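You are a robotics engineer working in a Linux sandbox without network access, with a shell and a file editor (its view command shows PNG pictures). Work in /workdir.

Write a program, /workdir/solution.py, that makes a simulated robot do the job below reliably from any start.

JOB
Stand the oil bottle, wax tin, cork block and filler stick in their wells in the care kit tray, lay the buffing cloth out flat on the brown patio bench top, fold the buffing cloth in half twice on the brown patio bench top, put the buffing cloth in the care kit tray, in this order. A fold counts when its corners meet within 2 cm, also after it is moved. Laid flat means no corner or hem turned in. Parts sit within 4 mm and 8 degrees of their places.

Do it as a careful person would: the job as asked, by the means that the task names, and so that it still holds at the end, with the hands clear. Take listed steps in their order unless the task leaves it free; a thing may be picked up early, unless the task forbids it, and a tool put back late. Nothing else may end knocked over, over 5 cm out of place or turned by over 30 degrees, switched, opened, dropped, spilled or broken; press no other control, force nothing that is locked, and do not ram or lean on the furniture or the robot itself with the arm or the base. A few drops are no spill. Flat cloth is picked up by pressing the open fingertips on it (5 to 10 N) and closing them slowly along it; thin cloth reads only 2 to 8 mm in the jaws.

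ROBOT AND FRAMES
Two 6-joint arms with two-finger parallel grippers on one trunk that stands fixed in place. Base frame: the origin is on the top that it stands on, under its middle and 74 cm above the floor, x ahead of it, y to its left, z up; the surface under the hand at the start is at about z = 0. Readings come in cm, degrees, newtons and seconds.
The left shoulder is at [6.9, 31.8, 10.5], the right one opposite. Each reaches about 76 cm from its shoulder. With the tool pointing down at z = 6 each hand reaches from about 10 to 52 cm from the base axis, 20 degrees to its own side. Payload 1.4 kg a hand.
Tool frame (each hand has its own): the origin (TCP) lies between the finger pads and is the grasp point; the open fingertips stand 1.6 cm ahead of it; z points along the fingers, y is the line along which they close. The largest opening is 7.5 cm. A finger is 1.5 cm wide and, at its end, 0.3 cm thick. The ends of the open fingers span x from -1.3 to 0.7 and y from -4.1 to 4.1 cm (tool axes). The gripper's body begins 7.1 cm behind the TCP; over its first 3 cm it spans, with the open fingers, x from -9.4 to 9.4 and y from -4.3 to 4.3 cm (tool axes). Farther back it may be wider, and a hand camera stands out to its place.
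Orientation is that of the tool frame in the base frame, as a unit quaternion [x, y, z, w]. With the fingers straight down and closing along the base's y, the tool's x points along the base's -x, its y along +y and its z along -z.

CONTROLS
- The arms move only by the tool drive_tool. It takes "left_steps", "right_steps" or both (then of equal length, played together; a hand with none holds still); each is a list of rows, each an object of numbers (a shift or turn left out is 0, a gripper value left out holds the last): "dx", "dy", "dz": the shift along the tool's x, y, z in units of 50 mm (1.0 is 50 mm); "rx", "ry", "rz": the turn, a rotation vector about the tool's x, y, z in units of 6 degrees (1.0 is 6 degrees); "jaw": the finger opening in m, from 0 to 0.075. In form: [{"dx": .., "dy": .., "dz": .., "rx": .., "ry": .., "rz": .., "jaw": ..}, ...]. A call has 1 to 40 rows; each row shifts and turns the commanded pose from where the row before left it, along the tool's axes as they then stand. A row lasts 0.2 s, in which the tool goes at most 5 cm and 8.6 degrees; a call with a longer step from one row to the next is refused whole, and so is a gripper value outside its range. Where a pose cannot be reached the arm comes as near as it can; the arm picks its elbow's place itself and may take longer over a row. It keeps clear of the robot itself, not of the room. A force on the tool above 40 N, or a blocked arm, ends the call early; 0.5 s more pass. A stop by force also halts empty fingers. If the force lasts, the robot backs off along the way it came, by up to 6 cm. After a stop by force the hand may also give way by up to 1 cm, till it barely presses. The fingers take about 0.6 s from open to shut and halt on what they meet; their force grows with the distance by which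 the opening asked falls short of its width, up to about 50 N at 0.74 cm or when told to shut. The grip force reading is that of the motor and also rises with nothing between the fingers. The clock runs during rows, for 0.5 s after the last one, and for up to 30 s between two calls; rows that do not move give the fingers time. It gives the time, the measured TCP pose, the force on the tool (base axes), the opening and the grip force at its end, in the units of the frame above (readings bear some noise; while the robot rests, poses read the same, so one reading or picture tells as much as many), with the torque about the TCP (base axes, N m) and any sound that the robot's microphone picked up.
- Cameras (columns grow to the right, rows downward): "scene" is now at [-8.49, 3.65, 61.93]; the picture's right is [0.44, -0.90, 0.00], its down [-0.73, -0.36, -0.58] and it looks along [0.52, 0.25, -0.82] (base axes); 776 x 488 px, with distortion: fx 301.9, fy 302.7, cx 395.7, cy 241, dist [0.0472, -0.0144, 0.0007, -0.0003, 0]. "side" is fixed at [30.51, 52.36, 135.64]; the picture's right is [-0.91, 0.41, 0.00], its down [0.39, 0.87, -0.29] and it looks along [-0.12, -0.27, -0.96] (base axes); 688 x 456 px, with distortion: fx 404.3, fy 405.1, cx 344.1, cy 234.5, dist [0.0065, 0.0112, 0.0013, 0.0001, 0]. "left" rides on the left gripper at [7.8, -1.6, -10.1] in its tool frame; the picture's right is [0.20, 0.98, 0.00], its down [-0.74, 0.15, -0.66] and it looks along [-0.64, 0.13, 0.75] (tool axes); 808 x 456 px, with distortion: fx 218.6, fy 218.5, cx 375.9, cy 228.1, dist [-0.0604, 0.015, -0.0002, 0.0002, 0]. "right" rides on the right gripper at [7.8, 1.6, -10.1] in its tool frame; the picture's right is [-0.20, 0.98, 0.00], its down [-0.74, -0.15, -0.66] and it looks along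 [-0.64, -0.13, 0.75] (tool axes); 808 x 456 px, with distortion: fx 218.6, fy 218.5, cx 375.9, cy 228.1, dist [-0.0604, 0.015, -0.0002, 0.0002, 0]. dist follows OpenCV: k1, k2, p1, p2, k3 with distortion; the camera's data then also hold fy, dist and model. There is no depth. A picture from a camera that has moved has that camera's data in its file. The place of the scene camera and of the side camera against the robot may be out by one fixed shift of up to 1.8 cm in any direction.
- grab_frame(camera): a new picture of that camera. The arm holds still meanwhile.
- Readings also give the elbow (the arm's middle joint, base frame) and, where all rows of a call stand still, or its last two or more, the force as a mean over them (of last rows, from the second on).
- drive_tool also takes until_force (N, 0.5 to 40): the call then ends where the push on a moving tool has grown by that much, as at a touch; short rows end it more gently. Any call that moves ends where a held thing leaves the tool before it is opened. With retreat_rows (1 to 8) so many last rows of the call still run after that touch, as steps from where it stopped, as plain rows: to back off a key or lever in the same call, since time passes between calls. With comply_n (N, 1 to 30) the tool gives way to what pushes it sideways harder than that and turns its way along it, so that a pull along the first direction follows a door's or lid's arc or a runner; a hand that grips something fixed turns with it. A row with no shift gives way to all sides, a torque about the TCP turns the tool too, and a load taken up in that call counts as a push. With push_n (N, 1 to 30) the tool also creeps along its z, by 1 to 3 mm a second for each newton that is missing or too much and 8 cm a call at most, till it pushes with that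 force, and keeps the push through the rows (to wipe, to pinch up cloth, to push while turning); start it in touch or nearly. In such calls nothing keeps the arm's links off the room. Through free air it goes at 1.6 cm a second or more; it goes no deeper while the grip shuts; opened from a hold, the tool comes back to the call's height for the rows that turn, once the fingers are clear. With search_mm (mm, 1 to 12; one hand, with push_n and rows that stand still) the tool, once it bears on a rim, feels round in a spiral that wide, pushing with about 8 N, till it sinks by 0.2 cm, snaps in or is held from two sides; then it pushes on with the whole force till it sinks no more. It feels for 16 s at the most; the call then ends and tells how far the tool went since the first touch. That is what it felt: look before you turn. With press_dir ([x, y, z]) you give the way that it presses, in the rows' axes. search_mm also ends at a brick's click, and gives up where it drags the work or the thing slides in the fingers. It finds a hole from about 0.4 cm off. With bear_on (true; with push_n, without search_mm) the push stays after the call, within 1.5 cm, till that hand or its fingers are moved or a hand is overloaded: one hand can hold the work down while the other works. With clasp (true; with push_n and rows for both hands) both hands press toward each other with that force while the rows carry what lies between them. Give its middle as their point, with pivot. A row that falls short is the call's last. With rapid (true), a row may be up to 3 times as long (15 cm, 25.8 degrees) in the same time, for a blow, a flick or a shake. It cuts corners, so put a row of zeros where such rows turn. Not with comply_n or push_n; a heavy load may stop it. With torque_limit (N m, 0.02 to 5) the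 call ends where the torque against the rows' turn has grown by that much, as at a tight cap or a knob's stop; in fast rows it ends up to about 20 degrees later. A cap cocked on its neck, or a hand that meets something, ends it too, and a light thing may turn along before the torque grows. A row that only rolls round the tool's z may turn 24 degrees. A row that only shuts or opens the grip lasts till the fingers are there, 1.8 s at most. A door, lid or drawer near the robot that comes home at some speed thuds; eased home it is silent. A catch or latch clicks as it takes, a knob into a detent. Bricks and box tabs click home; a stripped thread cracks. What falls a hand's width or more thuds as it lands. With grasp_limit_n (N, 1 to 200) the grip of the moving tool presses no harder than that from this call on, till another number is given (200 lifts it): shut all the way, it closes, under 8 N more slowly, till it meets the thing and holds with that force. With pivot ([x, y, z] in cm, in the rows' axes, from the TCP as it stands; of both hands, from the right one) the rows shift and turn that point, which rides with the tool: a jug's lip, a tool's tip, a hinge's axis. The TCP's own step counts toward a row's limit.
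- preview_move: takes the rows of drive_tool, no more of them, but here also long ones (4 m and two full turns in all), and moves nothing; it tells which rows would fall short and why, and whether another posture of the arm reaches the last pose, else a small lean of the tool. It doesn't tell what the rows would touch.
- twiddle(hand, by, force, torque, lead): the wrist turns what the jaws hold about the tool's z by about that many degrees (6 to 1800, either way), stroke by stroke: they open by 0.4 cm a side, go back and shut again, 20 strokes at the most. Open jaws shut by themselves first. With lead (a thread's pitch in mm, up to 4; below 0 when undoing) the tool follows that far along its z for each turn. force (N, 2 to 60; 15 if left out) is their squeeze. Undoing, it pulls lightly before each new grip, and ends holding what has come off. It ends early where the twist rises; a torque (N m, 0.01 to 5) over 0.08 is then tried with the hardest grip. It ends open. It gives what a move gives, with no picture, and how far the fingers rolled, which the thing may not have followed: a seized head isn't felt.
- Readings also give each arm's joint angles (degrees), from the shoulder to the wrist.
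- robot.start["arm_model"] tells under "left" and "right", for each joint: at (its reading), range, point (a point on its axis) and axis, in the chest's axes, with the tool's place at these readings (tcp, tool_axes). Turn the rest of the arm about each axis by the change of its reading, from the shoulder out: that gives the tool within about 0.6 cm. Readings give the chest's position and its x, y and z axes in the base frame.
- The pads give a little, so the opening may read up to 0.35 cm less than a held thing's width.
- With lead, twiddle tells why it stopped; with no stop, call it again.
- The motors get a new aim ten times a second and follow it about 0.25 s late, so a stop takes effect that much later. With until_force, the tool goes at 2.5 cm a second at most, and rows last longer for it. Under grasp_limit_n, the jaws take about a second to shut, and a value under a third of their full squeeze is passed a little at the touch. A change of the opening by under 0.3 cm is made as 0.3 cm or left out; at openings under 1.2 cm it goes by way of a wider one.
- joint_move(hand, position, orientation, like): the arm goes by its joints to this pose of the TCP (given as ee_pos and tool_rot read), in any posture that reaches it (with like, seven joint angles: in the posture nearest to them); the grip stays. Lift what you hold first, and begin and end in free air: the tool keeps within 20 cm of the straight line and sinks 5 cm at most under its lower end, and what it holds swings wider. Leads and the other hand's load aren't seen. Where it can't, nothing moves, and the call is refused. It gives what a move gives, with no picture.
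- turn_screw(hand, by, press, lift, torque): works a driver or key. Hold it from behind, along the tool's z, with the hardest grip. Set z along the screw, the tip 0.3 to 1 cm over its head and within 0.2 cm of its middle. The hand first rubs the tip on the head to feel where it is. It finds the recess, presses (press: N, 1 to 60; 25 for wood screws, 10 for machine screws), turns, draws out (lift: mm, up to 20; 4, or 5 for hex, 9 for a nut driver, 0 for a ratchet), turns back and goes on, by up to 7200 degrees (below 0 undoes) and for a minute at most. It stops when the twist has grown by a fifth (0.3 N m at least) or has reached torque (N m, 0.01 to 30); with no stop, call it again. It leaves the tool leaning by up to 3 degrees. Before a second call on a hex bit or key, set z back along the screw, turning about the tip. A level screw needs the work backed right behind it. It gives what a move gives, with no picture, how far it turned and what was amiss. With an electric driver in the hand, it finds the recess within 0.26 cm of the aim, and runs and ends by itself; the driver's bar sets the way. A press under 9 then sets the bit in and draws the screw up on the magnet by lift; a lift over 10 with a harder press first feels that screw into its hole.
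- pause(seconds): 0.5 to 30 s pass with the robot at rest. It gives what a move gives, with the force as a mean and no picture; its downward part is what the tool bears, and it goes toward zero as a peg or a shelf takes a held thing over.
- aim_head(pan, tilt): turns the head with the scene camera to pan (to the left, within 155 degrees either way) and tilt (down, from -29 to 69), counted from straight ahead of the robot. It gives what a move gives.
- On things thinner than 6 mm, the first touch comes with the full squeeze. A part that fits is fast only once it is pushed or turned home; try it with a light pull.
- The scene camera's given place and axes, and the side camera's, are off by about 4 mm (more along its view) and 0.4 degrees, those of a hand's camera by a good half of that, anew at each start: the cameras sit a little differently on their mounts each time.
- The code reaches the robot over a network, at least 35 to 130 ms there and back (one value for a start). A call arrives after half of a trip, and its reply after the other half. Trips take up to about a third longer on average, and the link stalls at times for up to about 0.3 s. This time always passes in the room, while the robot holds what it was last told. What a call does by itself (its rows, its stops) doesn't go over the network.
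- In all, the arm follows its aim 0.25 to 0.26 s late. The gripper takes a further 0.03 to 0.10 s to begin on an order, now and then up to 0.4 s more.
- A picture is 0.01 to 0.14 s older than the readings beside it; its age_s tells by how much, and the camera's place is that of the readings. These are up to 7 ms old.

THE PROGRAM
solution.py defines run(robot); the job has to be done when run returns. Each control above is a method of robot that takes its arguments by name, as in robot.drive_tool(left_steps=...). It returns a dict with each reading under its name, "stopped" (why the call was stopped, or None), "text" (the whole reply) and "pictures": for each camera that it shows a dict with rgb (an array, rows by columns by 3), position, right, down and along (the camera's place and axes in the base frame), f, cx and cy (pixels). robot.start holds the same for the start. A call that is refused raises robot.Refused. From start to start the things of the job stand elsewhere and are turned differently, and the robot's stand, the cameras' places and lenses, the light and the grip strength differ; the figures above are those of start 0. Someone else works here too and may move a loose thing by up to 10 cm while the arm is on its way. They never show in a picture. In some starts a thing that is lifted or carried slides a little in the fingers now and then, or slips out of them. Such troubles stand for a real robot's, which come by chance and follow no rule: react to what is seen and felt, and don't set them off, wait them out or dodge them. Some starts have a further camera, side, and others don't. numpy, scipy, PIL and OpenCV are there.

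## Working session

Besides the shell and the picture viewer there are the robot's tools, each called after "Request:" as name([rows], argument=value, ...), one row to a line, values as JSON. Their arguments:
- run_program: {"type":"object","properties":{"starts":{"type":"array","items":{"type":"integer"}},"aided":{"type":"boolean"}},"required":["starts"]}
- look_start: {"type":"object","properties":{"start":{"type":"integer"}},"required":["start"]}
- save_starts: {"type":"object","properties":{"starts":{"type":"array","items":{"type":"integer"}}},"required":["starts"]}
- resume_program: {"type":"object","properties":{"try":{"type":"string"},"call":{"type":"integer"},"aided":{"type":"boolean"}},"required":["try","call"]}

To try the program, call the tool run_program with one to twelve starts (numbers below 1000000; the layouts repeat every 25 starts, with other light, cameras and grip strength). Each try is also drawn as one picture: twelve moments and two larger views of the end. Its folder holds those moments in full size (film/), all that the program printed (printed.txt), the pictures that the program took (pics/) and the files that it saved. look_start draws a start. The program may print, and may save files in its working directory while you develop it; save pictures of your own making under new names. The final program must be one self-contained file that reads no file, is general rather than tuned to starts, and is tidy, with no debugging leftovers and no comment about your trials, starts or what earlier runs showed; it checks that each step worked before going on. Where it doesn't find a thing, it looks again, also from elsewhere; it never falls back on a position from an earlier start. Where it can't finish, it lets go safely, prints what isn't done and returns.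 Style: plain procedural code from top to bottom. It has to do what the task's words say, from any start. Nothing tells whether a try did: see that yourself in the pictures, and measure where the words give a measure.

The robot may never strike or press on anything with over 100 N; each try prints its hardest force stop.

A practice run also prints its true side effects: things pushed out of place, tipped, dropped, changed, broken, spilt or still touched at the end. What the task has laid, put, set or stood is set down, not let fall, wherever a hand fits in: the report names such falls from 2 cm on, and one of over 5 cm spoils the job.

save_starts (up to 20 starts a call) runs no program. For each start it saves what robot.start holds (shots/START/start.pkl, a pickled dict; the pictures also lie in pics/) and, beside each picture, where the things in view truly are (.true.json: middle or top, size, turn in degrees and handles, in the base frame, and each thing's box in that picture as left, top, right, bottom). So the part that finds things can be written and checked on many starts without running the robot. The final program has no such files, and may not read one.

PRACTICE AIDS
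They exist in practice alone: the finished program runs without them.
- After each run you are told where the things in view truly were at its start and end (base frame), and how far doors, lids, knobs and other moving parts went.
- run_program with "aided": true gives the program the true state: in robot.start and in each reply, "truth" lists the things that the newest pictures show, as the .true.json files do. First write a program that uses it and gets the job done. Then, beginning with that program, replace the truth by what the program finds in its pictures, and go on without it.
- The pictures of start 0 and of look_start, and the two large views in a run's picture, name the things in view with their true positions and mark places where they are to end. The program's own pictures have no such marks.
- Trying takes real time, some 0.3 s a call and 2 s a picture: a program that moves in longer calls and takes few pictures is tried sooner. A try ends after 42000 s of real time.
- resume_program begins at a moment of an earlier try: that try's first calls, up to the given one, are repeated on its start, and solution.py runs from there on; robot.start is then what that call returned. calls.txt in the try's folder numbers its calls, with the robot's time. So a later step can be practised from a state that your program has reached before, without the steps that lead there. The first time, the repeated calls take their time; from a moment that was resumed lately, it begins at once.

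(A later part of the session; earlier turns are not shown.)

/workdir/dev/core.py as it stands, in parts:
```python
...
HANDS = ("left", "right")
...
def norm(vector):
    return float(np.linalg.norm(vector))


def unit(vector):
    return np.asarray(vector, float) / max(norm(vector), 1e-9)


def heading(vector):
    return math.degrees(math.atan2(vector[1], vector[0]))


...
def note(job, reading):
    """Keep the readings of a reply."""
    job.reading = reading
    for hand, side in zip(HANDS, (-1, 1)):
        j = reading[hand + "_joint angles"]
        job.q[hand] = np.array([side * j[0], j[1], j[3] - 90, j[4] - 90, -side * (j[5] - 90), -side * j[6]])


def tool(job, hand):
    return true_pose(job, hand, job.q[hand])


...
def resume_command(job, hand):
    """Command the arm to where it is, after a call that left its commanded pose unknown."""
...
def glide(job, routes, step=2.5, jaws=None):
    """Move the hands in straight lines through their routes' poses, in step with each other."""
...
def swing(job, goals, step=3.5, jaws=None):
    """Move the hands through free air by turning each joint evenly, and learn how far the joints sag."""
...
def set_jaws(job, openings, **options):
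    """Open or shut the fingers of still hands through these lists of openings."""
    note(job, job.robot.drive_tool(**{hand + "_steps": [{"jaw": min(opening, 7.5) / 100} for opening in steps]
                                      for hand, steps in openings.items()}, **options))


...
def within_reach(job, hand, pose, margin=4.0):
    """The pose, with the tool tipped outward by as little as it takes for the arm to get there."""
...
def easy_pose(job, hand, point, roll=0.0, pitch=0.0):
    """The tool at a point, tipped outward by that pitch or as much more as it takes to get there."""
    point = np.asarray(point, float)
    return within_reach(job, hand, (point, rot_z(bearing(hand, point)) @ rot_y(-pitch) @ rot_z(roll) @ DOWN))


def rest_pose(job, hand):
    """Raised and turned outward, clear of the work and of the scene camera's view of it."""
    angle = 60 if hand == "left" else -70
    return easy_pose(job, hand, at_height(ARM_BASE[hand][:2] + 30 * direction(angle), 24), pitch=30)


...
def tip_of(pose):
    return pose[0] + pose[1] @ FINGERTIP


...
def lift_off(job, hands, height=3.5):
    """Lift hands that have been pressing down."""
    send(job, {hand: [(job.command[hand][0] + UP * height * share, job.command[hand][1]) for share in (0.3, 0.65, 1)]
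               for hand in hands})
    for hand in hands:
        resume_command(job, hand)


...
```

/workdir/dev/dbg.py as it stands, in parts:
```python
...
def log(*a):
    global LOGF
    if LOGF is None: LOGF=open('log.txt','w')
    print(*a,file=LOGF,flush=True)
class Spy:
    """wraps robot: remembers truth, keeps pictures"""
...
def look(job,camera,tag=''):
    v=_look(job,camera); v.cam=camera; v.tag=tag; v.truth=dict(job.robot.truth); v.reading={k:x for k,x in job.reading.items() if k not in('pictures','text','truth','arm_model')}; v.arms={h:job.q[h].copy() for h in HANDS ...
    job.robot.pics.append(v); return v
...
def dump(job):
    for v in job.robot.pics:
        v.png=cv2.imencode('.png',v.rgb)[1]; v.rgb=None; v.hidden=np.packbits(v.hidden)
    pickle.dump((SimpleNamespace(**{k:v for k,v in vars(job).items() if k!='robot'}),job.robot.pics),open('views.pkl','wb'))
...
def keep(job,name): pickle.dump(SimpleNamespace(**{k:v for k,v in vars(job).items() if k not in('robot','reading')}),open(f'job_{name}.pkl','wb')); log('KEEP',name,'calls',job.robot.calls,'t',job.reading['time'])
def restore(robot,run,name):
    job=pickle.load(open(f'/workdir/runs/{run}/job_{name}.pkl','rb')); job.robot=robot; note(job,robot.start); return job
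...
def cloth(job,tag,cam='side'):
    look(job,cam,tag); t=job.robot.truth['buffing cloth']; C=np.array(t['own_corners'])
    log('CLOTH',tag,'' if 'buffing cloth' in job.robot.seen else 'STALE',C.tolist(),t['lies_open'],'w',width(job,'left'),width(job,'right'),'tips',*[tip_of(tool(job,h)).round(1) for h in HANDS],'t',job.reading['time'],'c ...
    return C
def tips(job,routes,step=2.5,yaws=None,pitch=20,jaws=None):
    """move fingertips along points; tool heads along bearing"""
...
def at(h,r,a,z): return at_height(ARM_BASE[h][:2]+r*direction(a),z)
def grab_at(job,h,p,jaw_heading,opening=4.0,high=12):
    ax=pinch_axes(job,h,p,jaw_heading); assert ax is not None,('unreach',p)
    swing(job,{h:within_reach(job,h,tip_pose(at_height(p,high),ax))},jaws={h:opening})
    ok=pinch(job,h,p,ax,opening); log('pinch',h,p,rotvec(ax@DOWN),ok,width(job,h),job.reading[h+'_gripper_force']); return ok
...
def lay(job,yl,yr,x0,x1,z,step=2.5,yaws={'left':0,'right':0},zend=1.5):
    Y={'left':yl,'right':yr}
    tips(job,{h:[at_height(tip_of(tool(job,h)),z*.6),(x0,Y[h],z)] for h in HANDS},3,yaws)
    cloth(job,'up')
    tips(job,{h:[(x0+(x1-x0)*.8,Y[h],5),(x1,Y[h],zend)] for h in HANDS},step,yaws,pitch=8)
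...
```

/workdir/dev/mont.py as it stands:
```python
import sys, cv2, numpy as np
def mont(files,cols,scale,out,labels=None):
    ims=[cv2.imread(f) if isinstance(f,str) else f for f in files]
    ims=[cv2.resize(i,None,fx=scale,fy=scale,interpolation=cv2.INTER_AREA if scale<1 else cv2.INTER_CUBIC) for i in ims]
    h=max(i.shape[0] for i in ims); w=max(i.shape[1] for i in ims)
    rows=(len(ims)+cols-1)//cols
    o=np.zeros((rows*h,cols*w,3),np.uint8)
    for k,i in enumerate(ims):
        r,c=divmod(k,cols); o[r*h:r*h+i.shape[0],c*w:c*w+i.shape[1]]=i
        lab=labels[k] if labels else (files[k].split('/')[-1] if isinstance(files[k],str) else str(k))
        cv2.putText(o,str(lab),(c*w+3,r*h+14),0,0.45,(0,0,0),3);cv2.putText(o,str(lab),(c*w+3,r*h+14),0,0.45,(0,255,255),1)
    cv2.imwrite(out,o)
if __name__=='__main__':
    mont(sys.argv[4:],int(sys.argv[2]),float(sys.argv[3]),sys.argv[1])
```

Request:
run_program(starts=[21,16,19,46], aided=true)

```text
start 21: the program ran to its end; ended at 122 s after 67 calls; force stops 0; side effects: ck cloth is still touched; picture: runs/015_start21/film.png
truly, at the start (base frame, cm): worktop oil bottle middle [52.4, 38.5, 5.2], turned -26.0 degrees; wax tin middle [58.3, 8.0, 1.9], turned -71.0 degrees; cork block middle [56.2, 18.0, 1.9], turned 177.0 degrees; filler stick middle [44.3, 40.6, 3.4], turned -152.0 degrees; buffing cloth middle [3.2, 60.0, 2.0], its own corners [[16.9, 63.7, 0.3], [3.6, 64.4, 0.1], [-10.0, 63.0, -1.0], [-1.7, 50.4, 0.1]], 24% lying open; brown patio bench top top [27.0, -15.0, 0.0], turned -90.0 degrees; care kit tray top [28.6, 17.0, 0.6], turned -90.0 degrees; care kit tray middle [32.5, 17.0, 1.8], turned 90.0 degrees
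truly, at the end (base frame, cm): worktop oil bottle middle [52.4, 38.5, 5.2], turned -26.0 degrees; wax tin middle [58.3, 8.0, 1.9], turned -71.0 degrees; cork block middle [56.2, 18.0, 1.9], turned 177.0 degrees; filler stick middle [44.3, 40.6, 3.4], turned -152.0 degrees; buffing cloth middle [31.9, -3.3, 2.0], its own corners [[24.1, -9.7, 0.7], [36.5, -7.7, 2.5], [42.5, -8.5, 0.2], [34.9, 4.0, 0.1]], 19% lying open; brown patio bench top top [27.0, -15.0, 0.0], turned -90.0 degrees; care kit tray top [28.6, 17.0, 0.6], turned -90.0 degrees; care kit tray middle [32.5, 17.0, 1.8], turned 90.0 degrees; care kit carton middle [4.5, -61.0, 5.5], turned 96.0 degrees

start 16: the program ran to its end; ended at 122 s after 67 calls; force stops 0; side effects: ck cloth is still touched; picture: runs/015_start16/film.png
truly, at the start (base frame, cm): worktop oil bottle middle [56.7, 10.5, 5.2], turned -87.0 degrees; wax tin middle [54.4, -0.2, 1.9], turned -94.0 degrees; cork block middle [39.0, 37.7, 1.9], turned 78.0 degrees; filler stick middle [52.5, 29.7, 3.4], turned -128.0 degrees; buffing cloth middle [7.5, 63.5, 2.1], its own corners [[19.2, 67.2, 0.1], [7.0, 69.5, 0.1], [-3.2, 69.6, 0.3], [3.3, 54.6, 0.2]], 23% lying open; brown patio bench top top [27.0, -15.0, 0.0], turned -90.0 degrees; care kit tray top [28.6, 17.0, 0.6], turned -90.0 degrees; care kit tray middle [32.5, 17.0, 1.8], turned 90.0 degrees
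truly, at the end (base frame, cm): worktop oil bottle middle [56.7, 10.5, 5.2], turned -87.0 degrees; wax tin middle [54.4, -0.2, 1.9], turned -94.0 degrees; cork block middle [39.0, 37.7, 1.9], turned 78.0 degrees; filler stick middle [52.5, 29.7, 3.4], turned -128.0 degrees; buffing cloth middle [28.1, -27.6, 3.8], its own corners [[28.5, -27.4, 0.2], [25.0, -36.7, 0.1], [42.3, -23.7, 0.2], [21.3, -11.0, 0.1]], 29% lying open; brown patio bench top top [27.0, -15.0, 0.0], turned -90.0 degrees; care kit tray top [28.6, 17.0, 0.6], turned -90.0 degrees; care kit tray middle [32.5, 17.0, 1.8], turned 90.0 degrees; care kit carton middle [4.5, -61.0, 5.5], turned 96.0 degrees

start 19: the program ran to its end; ended at 119 s after 67 calls; force stops 0; side effects: ck cloth is still touched; picture: runs/015_start19/film.png
truly, at the start (base frame, cm): worktop oil bottle middle [45.1, 33.7, 5.2], turned -167.0 degrees; wax tin middle [54.1, -2.0, 1.9], turned 5.0 degrees; cork block middle [53.9, 11.1, 1.9], turned -116.0 degrees; filler stick middle [56.9, 19.7, 3.4], turned -114.0 degrees; buffing cloth middle [7.1, 63.3, 2.0], its own corners [[18.7, 68.1, 0.2], [5.1, 68.9, 0.1], [-4.9, 68.3, 0.1], [2.0, 54.2, 0.1]], 22% lying open; brown patio bench top top [27.0, -15.0, 0.0], turned -90.0 degrees; care kit tray top [28.6, 17.0, 0.6], turned -90.0 degrees; care kit tray middle [32.5, 17.0, 1.8], turned 90.0 degrees
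truly, at the end (base frame, cm): worktop oil bottle middle [45.1, 33.7, 5.2], turned -167.0 degrees; wax tin middle [54.1, -2.0, 1.9], turned 5.0 degrees; cork block middle [53.9, 11.1, 1.9], turned -116.0 degrees; filler stick middle [56.9, 19.7, 3.4], turned -114.0 degrees; buffing cloth middle [28.0, -26.8, 4.0], its own corners [[28.6, -15.0, 0.4], [39.9, -29.9, 0.6], [22.0, -32.2, 0.1], [28.8, -27.3, 0.1]], 24% lying open; brown patio bench top top [27.0, -15.0, 0.0], turned -90.0 degrees; care kit tray top [28.6, 17.0, 0.6], turned -90.0 degrees; care kit carton middle [4.5, -61.0, 5.5], turned 96.0 degrees; care kit tray middle [32.5, 17.0, 1.8], turned 90.0 degrees

start 46: the program ran to its end; ended at 119 s after 67 calls; force stops 0; side effects: ck cloth is still touched; picture: runs/015_start46/film.png
truly, at the start (base frame, cm): worktop oil bottle middle [52.4, 38.5, 5.2], turned -26.0 degrees; wax tin middle [58.3, 8.0, 1.9], turned -71.0 degrees; cork block middle [56.2, 18.0, 1.9], turned 177.0 degrees; filler stick middle [44.3, 40.6, 3.4], turned -152.0 degrees; buffing cloth middle [3.2, 60.0, 2.0], its own corners [[16.9, 63.7, 0.3], [3.6, 64.4, 0.1], [-10.0, 63.0, -1.0], [-1.7, 50.4, 0.1]], 24% lying open; brown patio bench top top [27.0, -15.0, 0.0], turned -90.0 degrees; care kit tray top [28.6, 17.0, 0.6], turned -90.0 degrees; care kit tray middle [32.5, 17.0, 1.8], turned 90.0 degrees
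truly, at the end (base frame, cm): worktop oil bottle middle [52.4, 38.5, 5.2], turned -26.0 degrees; wax tin middle [58.3, 8.0, 1.9], turned -71.0 degrees; cork block middle [56.2, 18.0, 1.9], turned 177.0 degrees; filler stick middle [44.3, 40.6, 3.4], turned -152.0 degrees; buffing cloth middle [30.7, -23.6, 2.0], its own corners [[39.1, -29.3, 0.1], [29.8, -35.3, 0.1], [49.5, -18.9, 0.1], [25.6, -3.7, 0.8]], 47% lying open; brown patio bench top top [27.0, -15.0, 0.0], turned -90.0 degrees; care kit tray top [28.6, 17.0, 0.6], turned -90.0 degrees; care kit tray middle [32.5, 17.0, 1.8], turned 90.0 degrees; care kit carton middle [4.5, -61.0, 5.5], turned 96.0 degrees
```

```bash
cd /workdir; grep -h -v -e heap -e KEEP runs/015*/log.txt | cut -c1-190; python3 dev/show.py 015 air,before,shut,laid 6 0.85
```

```text
p [ 4.75 53.5 ]
pinch True
CLOTH hang  [[32.3, -13.3, 20.5], [33.3, -20.6, 11.3], [24.6, -8.8, 25.6], [29.7, -10.3, 48.4]] 0.16 w 0.32 7.5 tips [30.1 -8.1 50.8] [ 16.4 -58.8  22.6] t 92.2 calls 50
tip [ 33.1  -12.64  14.17] [ 32.82 -11.52  16.02] true [ 32.6 -14.    9.8]
miss [ 0.07  0.03 -0.88] [-0.79  1.28 -0.37]
air 3.17
CLOTH took  [[34.4, -6.0, 20.7], [36.1, -8.8, 10.7], [25.7, -7.4, 25.6], [30.6, -9.4, 48.3]] 0.11 w 0.32 3.17 tips [30.2 -8.4 50.9] [ 34.2 -10.7  14.3] t 108.8 calls 62
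CLOTH up  [[47.9, -24.9, 25.8], [46.7, -36.2, 23.2], [48.9, -25.3, 13.5], [48.0, -9.9, 27.7]] 0.14 w 0.32 3.17 tips [47.7 -6.9 30.5] [ 47.6 -35.   28. ] t 117.4 calls 65
CLOTH laid  [[28.5, -27.4, 0.2], [25.0, -36.7, 0.1], [42.3, -23.7, 0.2], [21.3, -11.0, 0.1]] 0.29 w 0.32 3.17 tips [23.5 -8.8  2.7] [ 20.2 -35.4   1.4] t 121.7 calls 67
p [14.5 71. ]
pinch False
CLOTH hang  [[26.1, -9.1, 43.0], [32.0, -3.2, 20.1], [28.9, -3.4, 9.6], [27.3, -6.4, 26.2]] 0.1 w 0.03 7.49 tips [30.4 -7.9 50.9] [ 16.3 -58.7  22.5] t 87.9 calls 50
tip [31.18 -4.23 12.2 ] [32.47 -4.13 14.01] true [30.5 -4.6  9.7]
miss [ 0.15  0.09 -0.81] [-0.96  1.06 -0.12]
air 3.18
CLOTH took  [[27.5, -8.8, 42.4], [34.2, 0.7, 20.8], [35.1, 0.2, 10.6], [30.9, -2.9, 26.5]] 0.11 w 0.03 3.18 tips [30.5 -8.  51. ] [33.6 -3.  12.4] t 104.4 calls 62
CLOTH up  [[50.8, -15.1, 30.1], [52.2, -31.4, 19.7], [47.5, -33.1, 24.8], [42.3, -25.1, 19.9]] 0.15 w 0.07 3.18 tips [48.  -9.5 33.1] [ 47.4 -35.3  27.6] t 114.4 calls 65
CLOTH laid  [[28.6, -15.0, 0.4], [39.9, -29.9, 0.6], [22.1, -32.2, 0.1], [28.8, -27.3, 0.1]] 0.24 w 0.07 3.18 tips [ 24.7 -12.1   4.5] [ 18.7 -35.9   1.2] t 119.1 calls 67
p [ 8.75 64.75]
pinch True
CLOTH hang  [[28.6, -13.2, 46.6], [27.9, -10.9, 28.1], [29.3, -11.0, 13.2], [29.4, -4.9, 26.0]] 0.1 w 0.27 7.49 tips [29.9 -7.9 50.9] [ 16.3 -58.6  22.6] t 93.6 calls 50
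tip [ 41.29 -11.83  14.2 ] [ 39.82 -13.3   16.01] true [ 32.1 -10.5  13.3]
miss [ 0.1   0.17 -0.57] [-0.21  0.71 -0.08]
air 0.0
CLOTH took  [[28.4, -13.2, 46.4], [28.4, -13.3, 28.2], [32.6, -11.7, 12.9], [27.6, -5.9, 25.8]] 0.07 w 0.27 0.0 tips [30.1 -8.1 51. ] [ 41.3 -12.5  14.6] t 109.4 calls 62
CLOTH up  [[49.1, -9.7, 23.7], [42.5, -8.7, 5.5], [42.5, -8.5, 0.2], [39.3, -0.4, 3.5]] 0.09 w 0.23 0.0 tips [47.9 -3.8 27.9] [ 47.8 -37.3  28.8] t 118.0 calls 65
CLOTH laid  [[24.1, -9.7, 0.8], [36.5, -7.7, 2.5], [42.5, -8.5, 0.2], [34.9, 4.0, 0.1]] 0.19 w 0.23 0.0 tips [22.3 -3.8  1.7] [ 22.  -37.2   1.6] t 122.3 calls 67
p [ 0.5 50.5]
pinch True
CLOTH hang  [[28.8, -10.4, 20.7], [33.3, -14.7, 10.6], [31.5, -2.8, 25.1], [30.8, -8.2, 50.3]] 0.13 w 0.18 7.5 tips [30.  -8.3 50.6] [ 16.4 -58.7  22.7] t 89.5 calls 50
tip [ 41.42 -12.55  13.4 ] [ 39.96 -14.08  15.21] true [ 31.5 -15.   10.3]
miss [ 0.09  0.07 -0.52] [-0.14  0.71 -0.18]
air 0.0
CLOTH took  [[29.8, -5.3, 21.1], [43.9, -9.7, 13.1], [24.3, -9.5, 25.5], [30.2, -8.1, 50.8]] 0.12 w 0.18 0.0 tips [30.2 -8.4 50.8] [ 41.4 -13.4  13.8] t 105.6 calls 62
CLOTH up  [[50.7, -34.5, 18.9], [50.4, -36.0, 26.0], [53.1, -23.8, 10.3], [50.0, -5.2, 28.2]] 0.14 w 0.18 0.0 tips [47.8 -4.6 28.5] [ 47.7 -37.2  28.5] t 114.3 calls 65
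CLOTH laid  [[39.1, -29.3, 0.1], [29.8, -35.3, 0.1], [49.5, -18.9, 0.1], [25.6, -3.7, 0.8]] 0.47 w 0.18 0.0 tips [22.6 -5.2  1.7] [ 21.7 -37.3   1.5] t 118.7 calls 67
```

View /workdir/dev/m1.png

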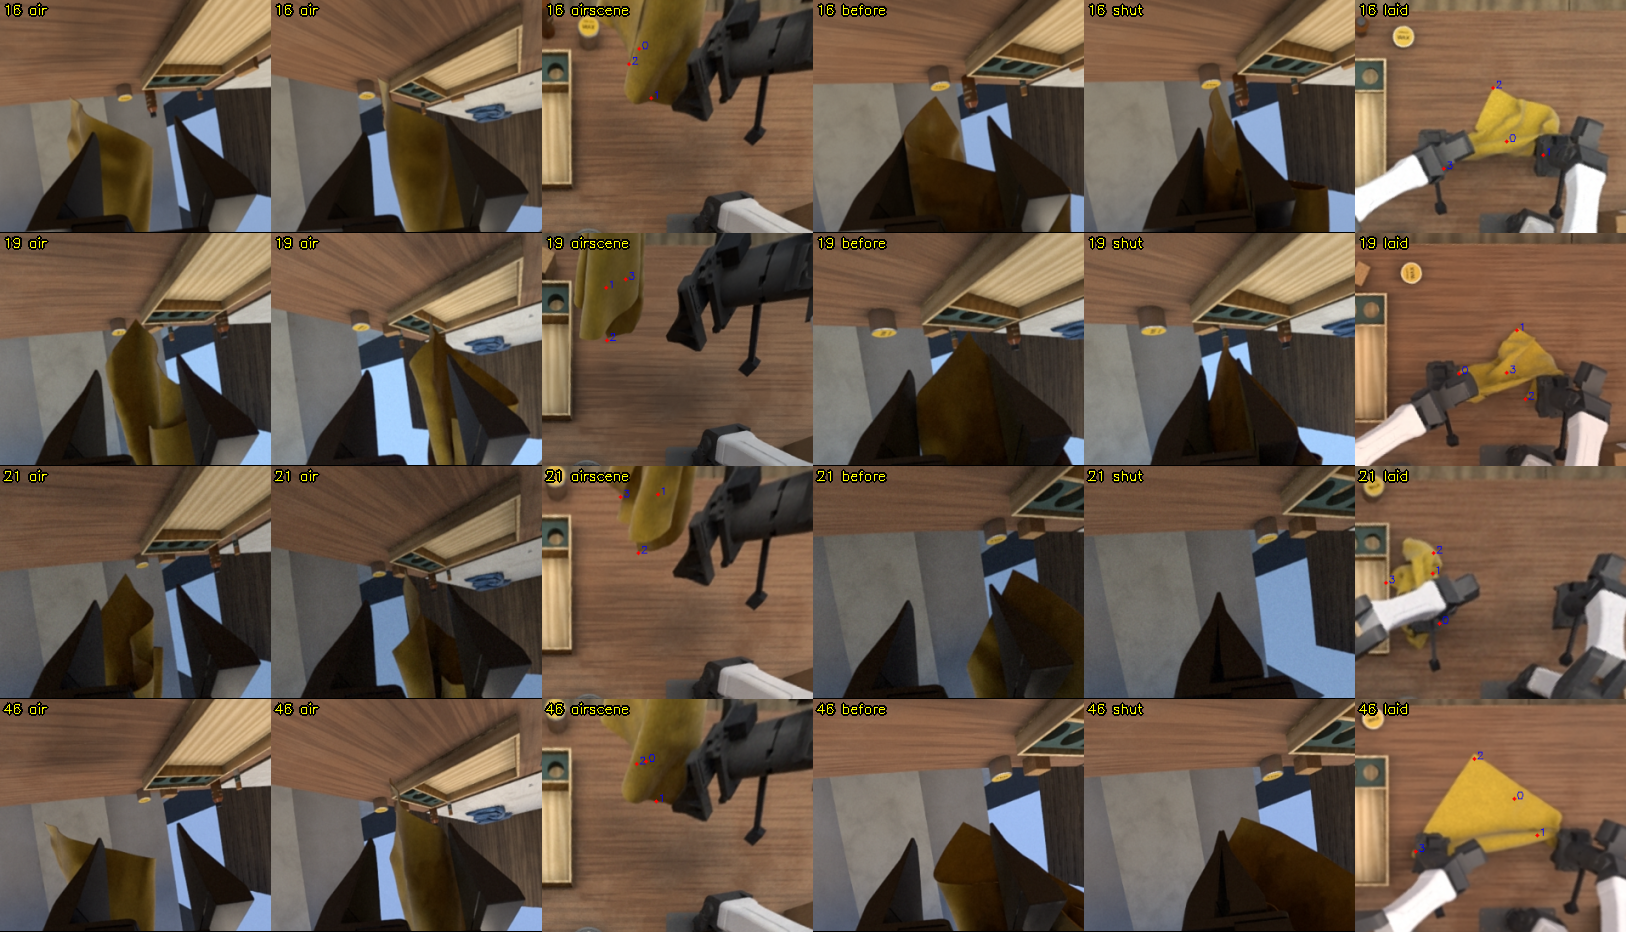

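```bash
cd /workdir
cat >> dev/dbg.py <<'E'
def release(job,hands,opening=4.5,up=6,back=(0,0)):
    set_jaws(job,{h:[opening] for h in hands})
    glide(job,{h:[within_reach(job,h,(tool(job,h)[0]+[back[0],back[1],up],tool(job,h)[1]))] for h in hands},2)
def park(job):
    swing(job,{'left':easy_pose(job,'left',at('left',30,0,26)),'right':rest_pose(job,'right')})
E
cat > solution.py <<'E'
import sys; sys.path.insert(0,'/workdir/dev')
from dbg import *
def run(robot):
    job=restore(Spy(robot),'015_start46','laid')
    try:
        y0=job.tray[0][1]-12.8
        release(job,['right']); swing(job,{'right':easy_pose(job,'right',(34,-38,16))})
        C=cloth(job,'a')[:,:2]; cloth(job,'a','scene')
        u=unit(C[3]-C[2]); v=unit(C[1]-C[2]); v=unit(v-u*(u@v))
        p=C[2]+3.2*u+1.6*v
        grab_at(job,'right',p,heading(u),4.0); look(job,'right','shut'); lift_off(job,['right']); look(job,'right','lift'); cloth(job,'b')
        tips(job,{'left':[(30,y0-8,16)],'right':[(44,y0-28,16)]})
        lay(job,y0-8,y0-8-26,49,21,33); C=cloth(job,'laid')
        for h in HANDS: look(job,h,'held')
        release(job,HANDS)
        for h in HANDS: look(job,h,'free')
        park(job); cloth(job,'flat'); cloth(job,'flat','scene'); keep(job,'flat')
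    except Trouble as e: log('TROUBLE',e)
    finally: dump(job)
E
```

```text
(no output)
```

Request:
resume_program(try="015_start46", call=67, aided=true)

```text
start 46: the program ran to its end; ended at 162 s after 28 calls; force stops 0; side effects: none; picture: runs/016_start46/film.png
truly, at the start (base frame, cm): worktop oil bottle middle [52.4, 38.5, 5.2], turned -26.0 degrees; wax tin middle [58.3, 8.0, 1.9], turned -71.0 degrees; cork block middle [56.2, 18.0, 1.9], turned 177.0 degrees; filler stick middle [44.3, 40.6, 3.4], turned -152.0 degrees; buffing cloth middle [3.2, 60.0, 2.0], its own corners [[16.9, 63.7, 0.3], [3.6, 64.4, 0.1], [-10.0, 63.0, -1.0], [-1.7, 50.4, 0.1]], 24% lying open; brown patio bench top top [27.0, -15.0, 0.0], turned -90.0 degrees; care kit tray top [28.6, 17.0, 0.6], turned -90.0 degrees; care kit tray middle [32.5, 17.0, 1.8], turned 90.0 degrees
truly, at the end (base frame, cm): worktop oil bottle middle [52.4, 38.5, 5.2], turned -26.0 degrees; wax tin middle [58.3, 8.0, 1.9], turned -71.0 degrees; cork block middle [56.2, 18.0, 1.9], turned 177.0 degrees; filler stick middle [44.3, 40.6, 3.4], turned -152.0 degrees; buffing cloth middle [31.5, -15.6, 0.6], its own corners [[48.2, -1.3, 0.7], [45.2, -31.0, 0.1], [23.7, -32.5, 0.3], [24.7, -2.5, 1.4]], 65% lying open; brown patio bench top top [27.0, -15.0, 0.0], turned -90.0 degrees; care kit tray top [28.6, 17.0, 0.6], turned -90.0 degrees; care kit carton middle [4.5, -61.0, 5.5], turned 96.0 degrees; care kit tray middle [32.5, 17.0, 1.8], turned 90.0 degrees
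```

```bash
cd /workdir; cat runs/016*/log.txt | cut -c1-190; python3 dev/show.py 016 a,shut,lift,laid,held,free,flat 6 0.85
```

```text
CLOTH a  [[38.6, -28.7, 0.1], [29.5, -34.9, 0.1], [49.4, -18.3, 0.1], [25.5, -3.6, 0.5]] 0.55 w 0.18 4.46 tips [22.5 -4.9  1.5] [ 34.2 -38.2  14.1] t 124.4 calls 4
CLOTH a  [[38.6, -28.7, 0.1], [29.5, -34.9, 0.1], [49.4, -18.3, 0.1], [25.5, -3.5, 0.5]] 0.55 w 0.18 4.46 tips [22.5 -4.9  1.5] [ 34.2 -38.2  14.1] t 124.4 calls 5
pinch right [ 45.84 -17.99] [ 2.55 -4.56 58.37] True 0.27 12.4
CLOTH b  [[38.6, -28.6, 0.1], [29.5, -34.9, 0.2], [47.1, -17.2, 0.1], [25.9, -3.5, 0.3]] 0.52 w 0.18 0.27 tips [22.8 -4.8  1.5] [ 45.1 -17.9   1. ] t 140.2 calls 14
CLOTH up  [[52.9, -3.0, 2.6], [46.6, -30.2, 0.2], [50.1, -30.0, 32.7], [52.1, -4.5, 32.7]] 0.13 w 0.16 0.26 tips [48.8 -4.  32.1] [ 49.1 -29.6  32.9] t 149.5 calls 17
CLOTH laid  [[48.2, -1.3, 0.7], [45.2, -31.0, 0.1], [24.4, -30.3, 1.6], [24.7, -2.6, 0.6]] 0.63 w 0.16 0.26 tips [21.9 -4.9  2.1] [ 22.2 -29.9   2.3] t 153.8 calls 19
CLOTH flat  [[48.2, -1.3, 0.7], [45.2, -31.0, 0.1], [23.7, -32.5, 0.3], [24.7, -2.5, 1.4]] 0.65 w 4.46 4.5 tips [37.3 30.  24.9] [ 17.5 -59.2  23. ] t 161.4 calls 27
CLOTH flat  [[48.2, -1.3, 0.7], [45.2, -31.0, 0.1], [23.7, -32.5, 0.3], [24.7, -2.5, 1.4]] 0.65 w 4.46 4.5 tips [37.3 30.  24.9] [ 17.5 -59.2  23. ] t 161.4 calls 28
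KEEP flat calls 28 t 161.4
```

View /workdir/dev/m1.png

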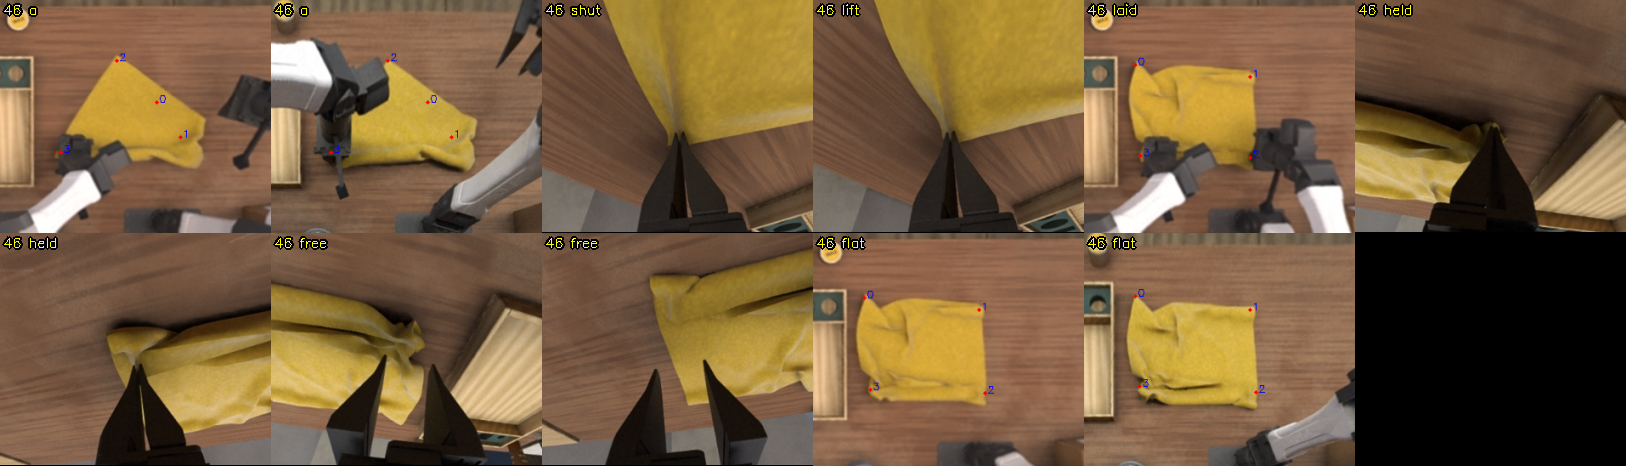

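```bash
cd /workdir; cat >> dev/dbg.py <<'E'
def tension(job,h,force=2,rows=8):
    o='left' if h=='right' else 'right'; d=unit(tool(job,h)[0]-tool(job,o)[0]); d0=norm(tip_of(tool(job,h))-tip_of(tool(job,o)))
    note(job,job.robot.drive_tool(**{h+'_steps':[{}]*rows},push_n=force,press_dir=(job.command[h][1].T@d).tolist()))
    d1=norm(tip_of(tool(job,h))-tip_of(tool(job,o))); log('tension',round(d0,1),round(d1,1),job.reading[h+'_force'],job.reading[o+'_force']); resume_command(job,h)
    return d1
E
cat > solution.py <<'E'
import sys; sys.path.insert(0,'/workdir/dev')
from dbg import *
def run(robot):
    job=restore(Spy(robot),'016_start46','flat')
    try:
        y0=job.tray[0][1]-12.8
        C=cloth(job,'')[:,:2]
        u=unit(C[1]-C[0]); v=np.array([u[1],-u[0]]); v*=np.sign(v@(C[2]-C[1]))
        grab_at(job,'left',C[0]+1.5*u+2.5*v,heading(u),4.0); look(job,'left','shut'); lift_off(job,['left'])
        grab_at(job,'right',C[1]-2.8*u+1.0*v,heading(u),4.0); look(job,'right','shut'); lift_off(job,['right'])
        Y={'left':0,'right':0}; yl=y0-8
        tips(job,{'left':[(46,yl,16),(48,yl,33)],'right':[(46,yl-21,16),(48,yl-21,33)]},yaws=Y); cloth(job,'up')
        d=tension(job,'right',2,12); cloth(job,'taut','scene'); keep(job,'taut')
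        y={'left':yl,'right':yl-d+.5}
        tips(job,{h:[(48,y[h],28),(36,y[h],23),(25,y[h],12)] for h in HANDS},2,Y,35)
        tips(job,{h:[(18.5,y[h],3)] for h in HANDS},2,Y,10); cloth(job,'laid')
        for h in HANDS: look(job,h,'held')
        release(job,HANDS)
        park(job); cloth(job,'flat'); cloth(job,'flat','scene'); keep(job,'flat')
    except Trouble as e: log('TROUBLE',e)
    finally: dump(job)
E
tail -n 2 runs/016_start46/calls.txt
```

```text
94 161.5 s grab_frame
95 161.6 s grab_frame
```

Request:
resume_program(try="016_start46", call=95, aided=true)

```text
start 46: the program ran to its end; ended at 209 s after 30 calls; force stops 0; side effects: none; picture: runs/017_start46/film.png
truly, at the start (base frame, cm): worktop oil bottle middle [52.4, 38.5, 5.2], turned -26.0 degrees; wax tin middle [58.3, 8.0, 1.9], turned -71.0 degrees; cork block middle [56.2, 18.0, 1.9], turned 177.0 degrees; filler stick middle [44.3, 40.6, 3.4], turned -152.0 degrees; buffing cloth middle [3.2, 60.0, 2.0], its own corners [[16.9, 63.7, 0.3], [3.6, 64.4, 0.1], [-10.0, 63.0, -1.0], [-1.7, 50.4, 0.1]], 24% lying open; brown patio bench top top [27.0, -15.0, 0.0], turned -90.0 degrees; care kit tray top [28.6, 17.0, 0.6], turned -90.0 degrees; care kit tray middle [32.5, 17.0, 1.8], turned 90.0 degrees
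truly, at the end (base frame, cm): worktop oil bottle middle [52.4, 38.5, 5.2], turned -26.0 degrees; wax tin middle [58.3, 8.0, 1.9], turned -71.0 degrees; cork block middle [56.2, 18.0, 1.9], turned 177.0 degrees; filler stick middle [44.3, 40.6, 3.4], turned -152.0 degrees; buffing cloth middle [33.7, -6.1, 1.2], its own corners [[13.1, -0.1, 2.0], [47.7, 1.5, 0.1], [37.4, -19.4, 0.4], [40.7, 1.6, 0.1]], 36% lying open; brown patio bench top top [27.0, -15.0, 0.0], turned -90.0 degrees; care kit tray top [28.6, 17.0, 0.6], turned -90.0 degrees; care kit carton middle [4.5, -61.0, 5.5], turned 96.0 degrees; care kit tray middle [32.5, 17.0, 1.8], turned 90.0 degrees
```

```bash
cd /workdir; cat runs/017*/log.txt | cut -c1-190; python3 dev/show.py 017 shut,taut,laid,held,flat 6 0.85
```

```text
CLOTH   [[48.2, -1.3, 0.7], [45.2, -31.0, 0.1], [23.7, -32.5, 0.3], [24.7, -2.5, 1.4]] 0.65 w 4.46 4.5 tips [37.3 30.  24.9] [ 17.4 -59.2  23. ] t 161.6 calls 1
pinch left [45.56 -2.54] [ -0.86 -16.99  -5.73] True 0.79 35.6
pinch right [ 44.49 -28.11] [-0.25 -5.   -5.76] False 0.0 44.1
CLOTH up  [[48.6, -3.8, 34.7], [55.0, -5.2, 0.4], [35.8, -19.8, 0.3], [48.1, -0.2, 1.8]] 0.2 w 0.29 0.0 tips [47.7 -4.1 32.4] [ 48.  -25.   33.5] t 190.1 calls 17
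tension 21.0 24.9 [-0.6, 0.8, -3.4] [4.1, -4.4, 4.0]
CLOTH taut  [[48.6, -3.7, 34.7], [55.0, -5.1, 0.4], [35.8, -19.8, 0.3], [47.6, -0.1, 1.7]] 0.21 w 0.29 0.0 tips [47.7 -4.  32.5] [ 48.3 -28.9  34. ] t 194.1 calls 20
KEEP taut calls 20 t 194.1
CLOTH laid  [[22.1, -2.8, 4.7], [47.6, 1.5, 0.1], [37.4, -19.4, 0.4], [40.7, 1.6, 0.1]] 0.35 w 0.29 0.0 tips [19.6 -3.4  4.1] [ 19.7 -28.5   5. ] t 201.4 calls 23
CLOTH flat  [[13.1, -0.1, 2.0], [47.7, 1.5, 0.1], [37.4, -19.4, 0.4], [40.7, 1.6, 0.1]] 0.36 w 4.53 4.47 tips [37.5 30.  26. ] [ 17.4 -59.2  24.2] t 208.9 calls 29
CLOTH flat  [[13.1, -0.1, 2.0], [47.7, 1.5, 0.1], [37.4, -19.4, 0.4], [40.7, 1.6, 0.1]] 0.36 w 4.53 4.47 tips [37.5 30.  26. ] [ 17.4 -59.2  24.2] t 208.9 calls 30
KEEP flat calls 30 t 208.9
```

View /workdir/dev/m1.png

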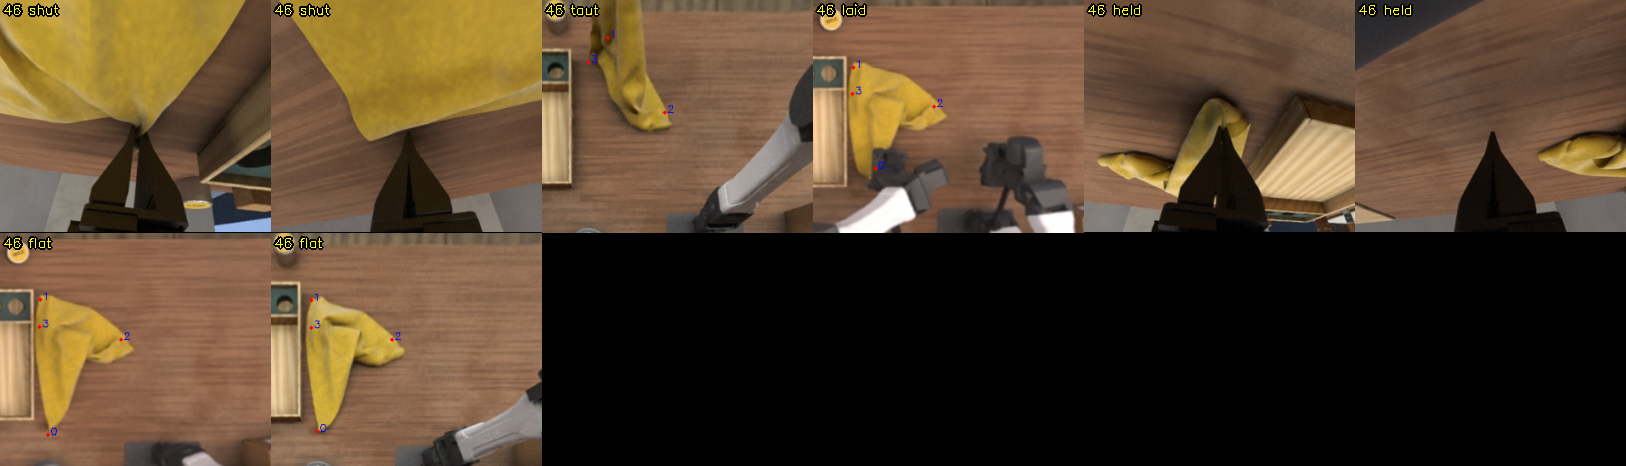

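```bash
cd /workdir; ls dev dev/src runs; wc -l dev/src/*.py dev/dbg.py
```

```text
dev:
__pycache__
build.py
core.py
dbg.py
kin0.py
lib0.py
list.py
m1.png
m2.png
mont.py
show.py
src
t1.py
t10.py
t11.pkl
t11.py
t12.py
t13.py
t14.py
t15.py
t16.py
t2.pkl
t2.py
t3.py
t4.py
t5.py
t6.py
t7.py
t8.py
t9.py
tray0.py
truth.py
vis0.py

dev/src:
00_head.py
10_geometry.py
20_hand.py
30_tray.py
40_motion.py
50_looking.py
70_cloth.py

runs:
002_start1
004_start1
005_start1
006_start21
007_start21
008_start21
009_start1
009_start13
009_start21
010_start12
010_start13
010_start20
010_start3
010_start8
011_start12
011_start20
011_start3
012_start12
012_start21
012_start3
013_start16
013_start19
013_start21
014_start19
015_start16
015_start19
015_start21
015_start46
016_start46
017_start46
   47 dev/src/00_head.py
  233 dev/src/10_geometry.py
   22 dev/src/20_hand.py
  148 dev/src/30_tray.py
  150 dev/src/40_motion.py
  114 dev/src/50_looking.py
   75 dev/src/70_cloth.py
  100 dev/dbg.py
  889 total
```

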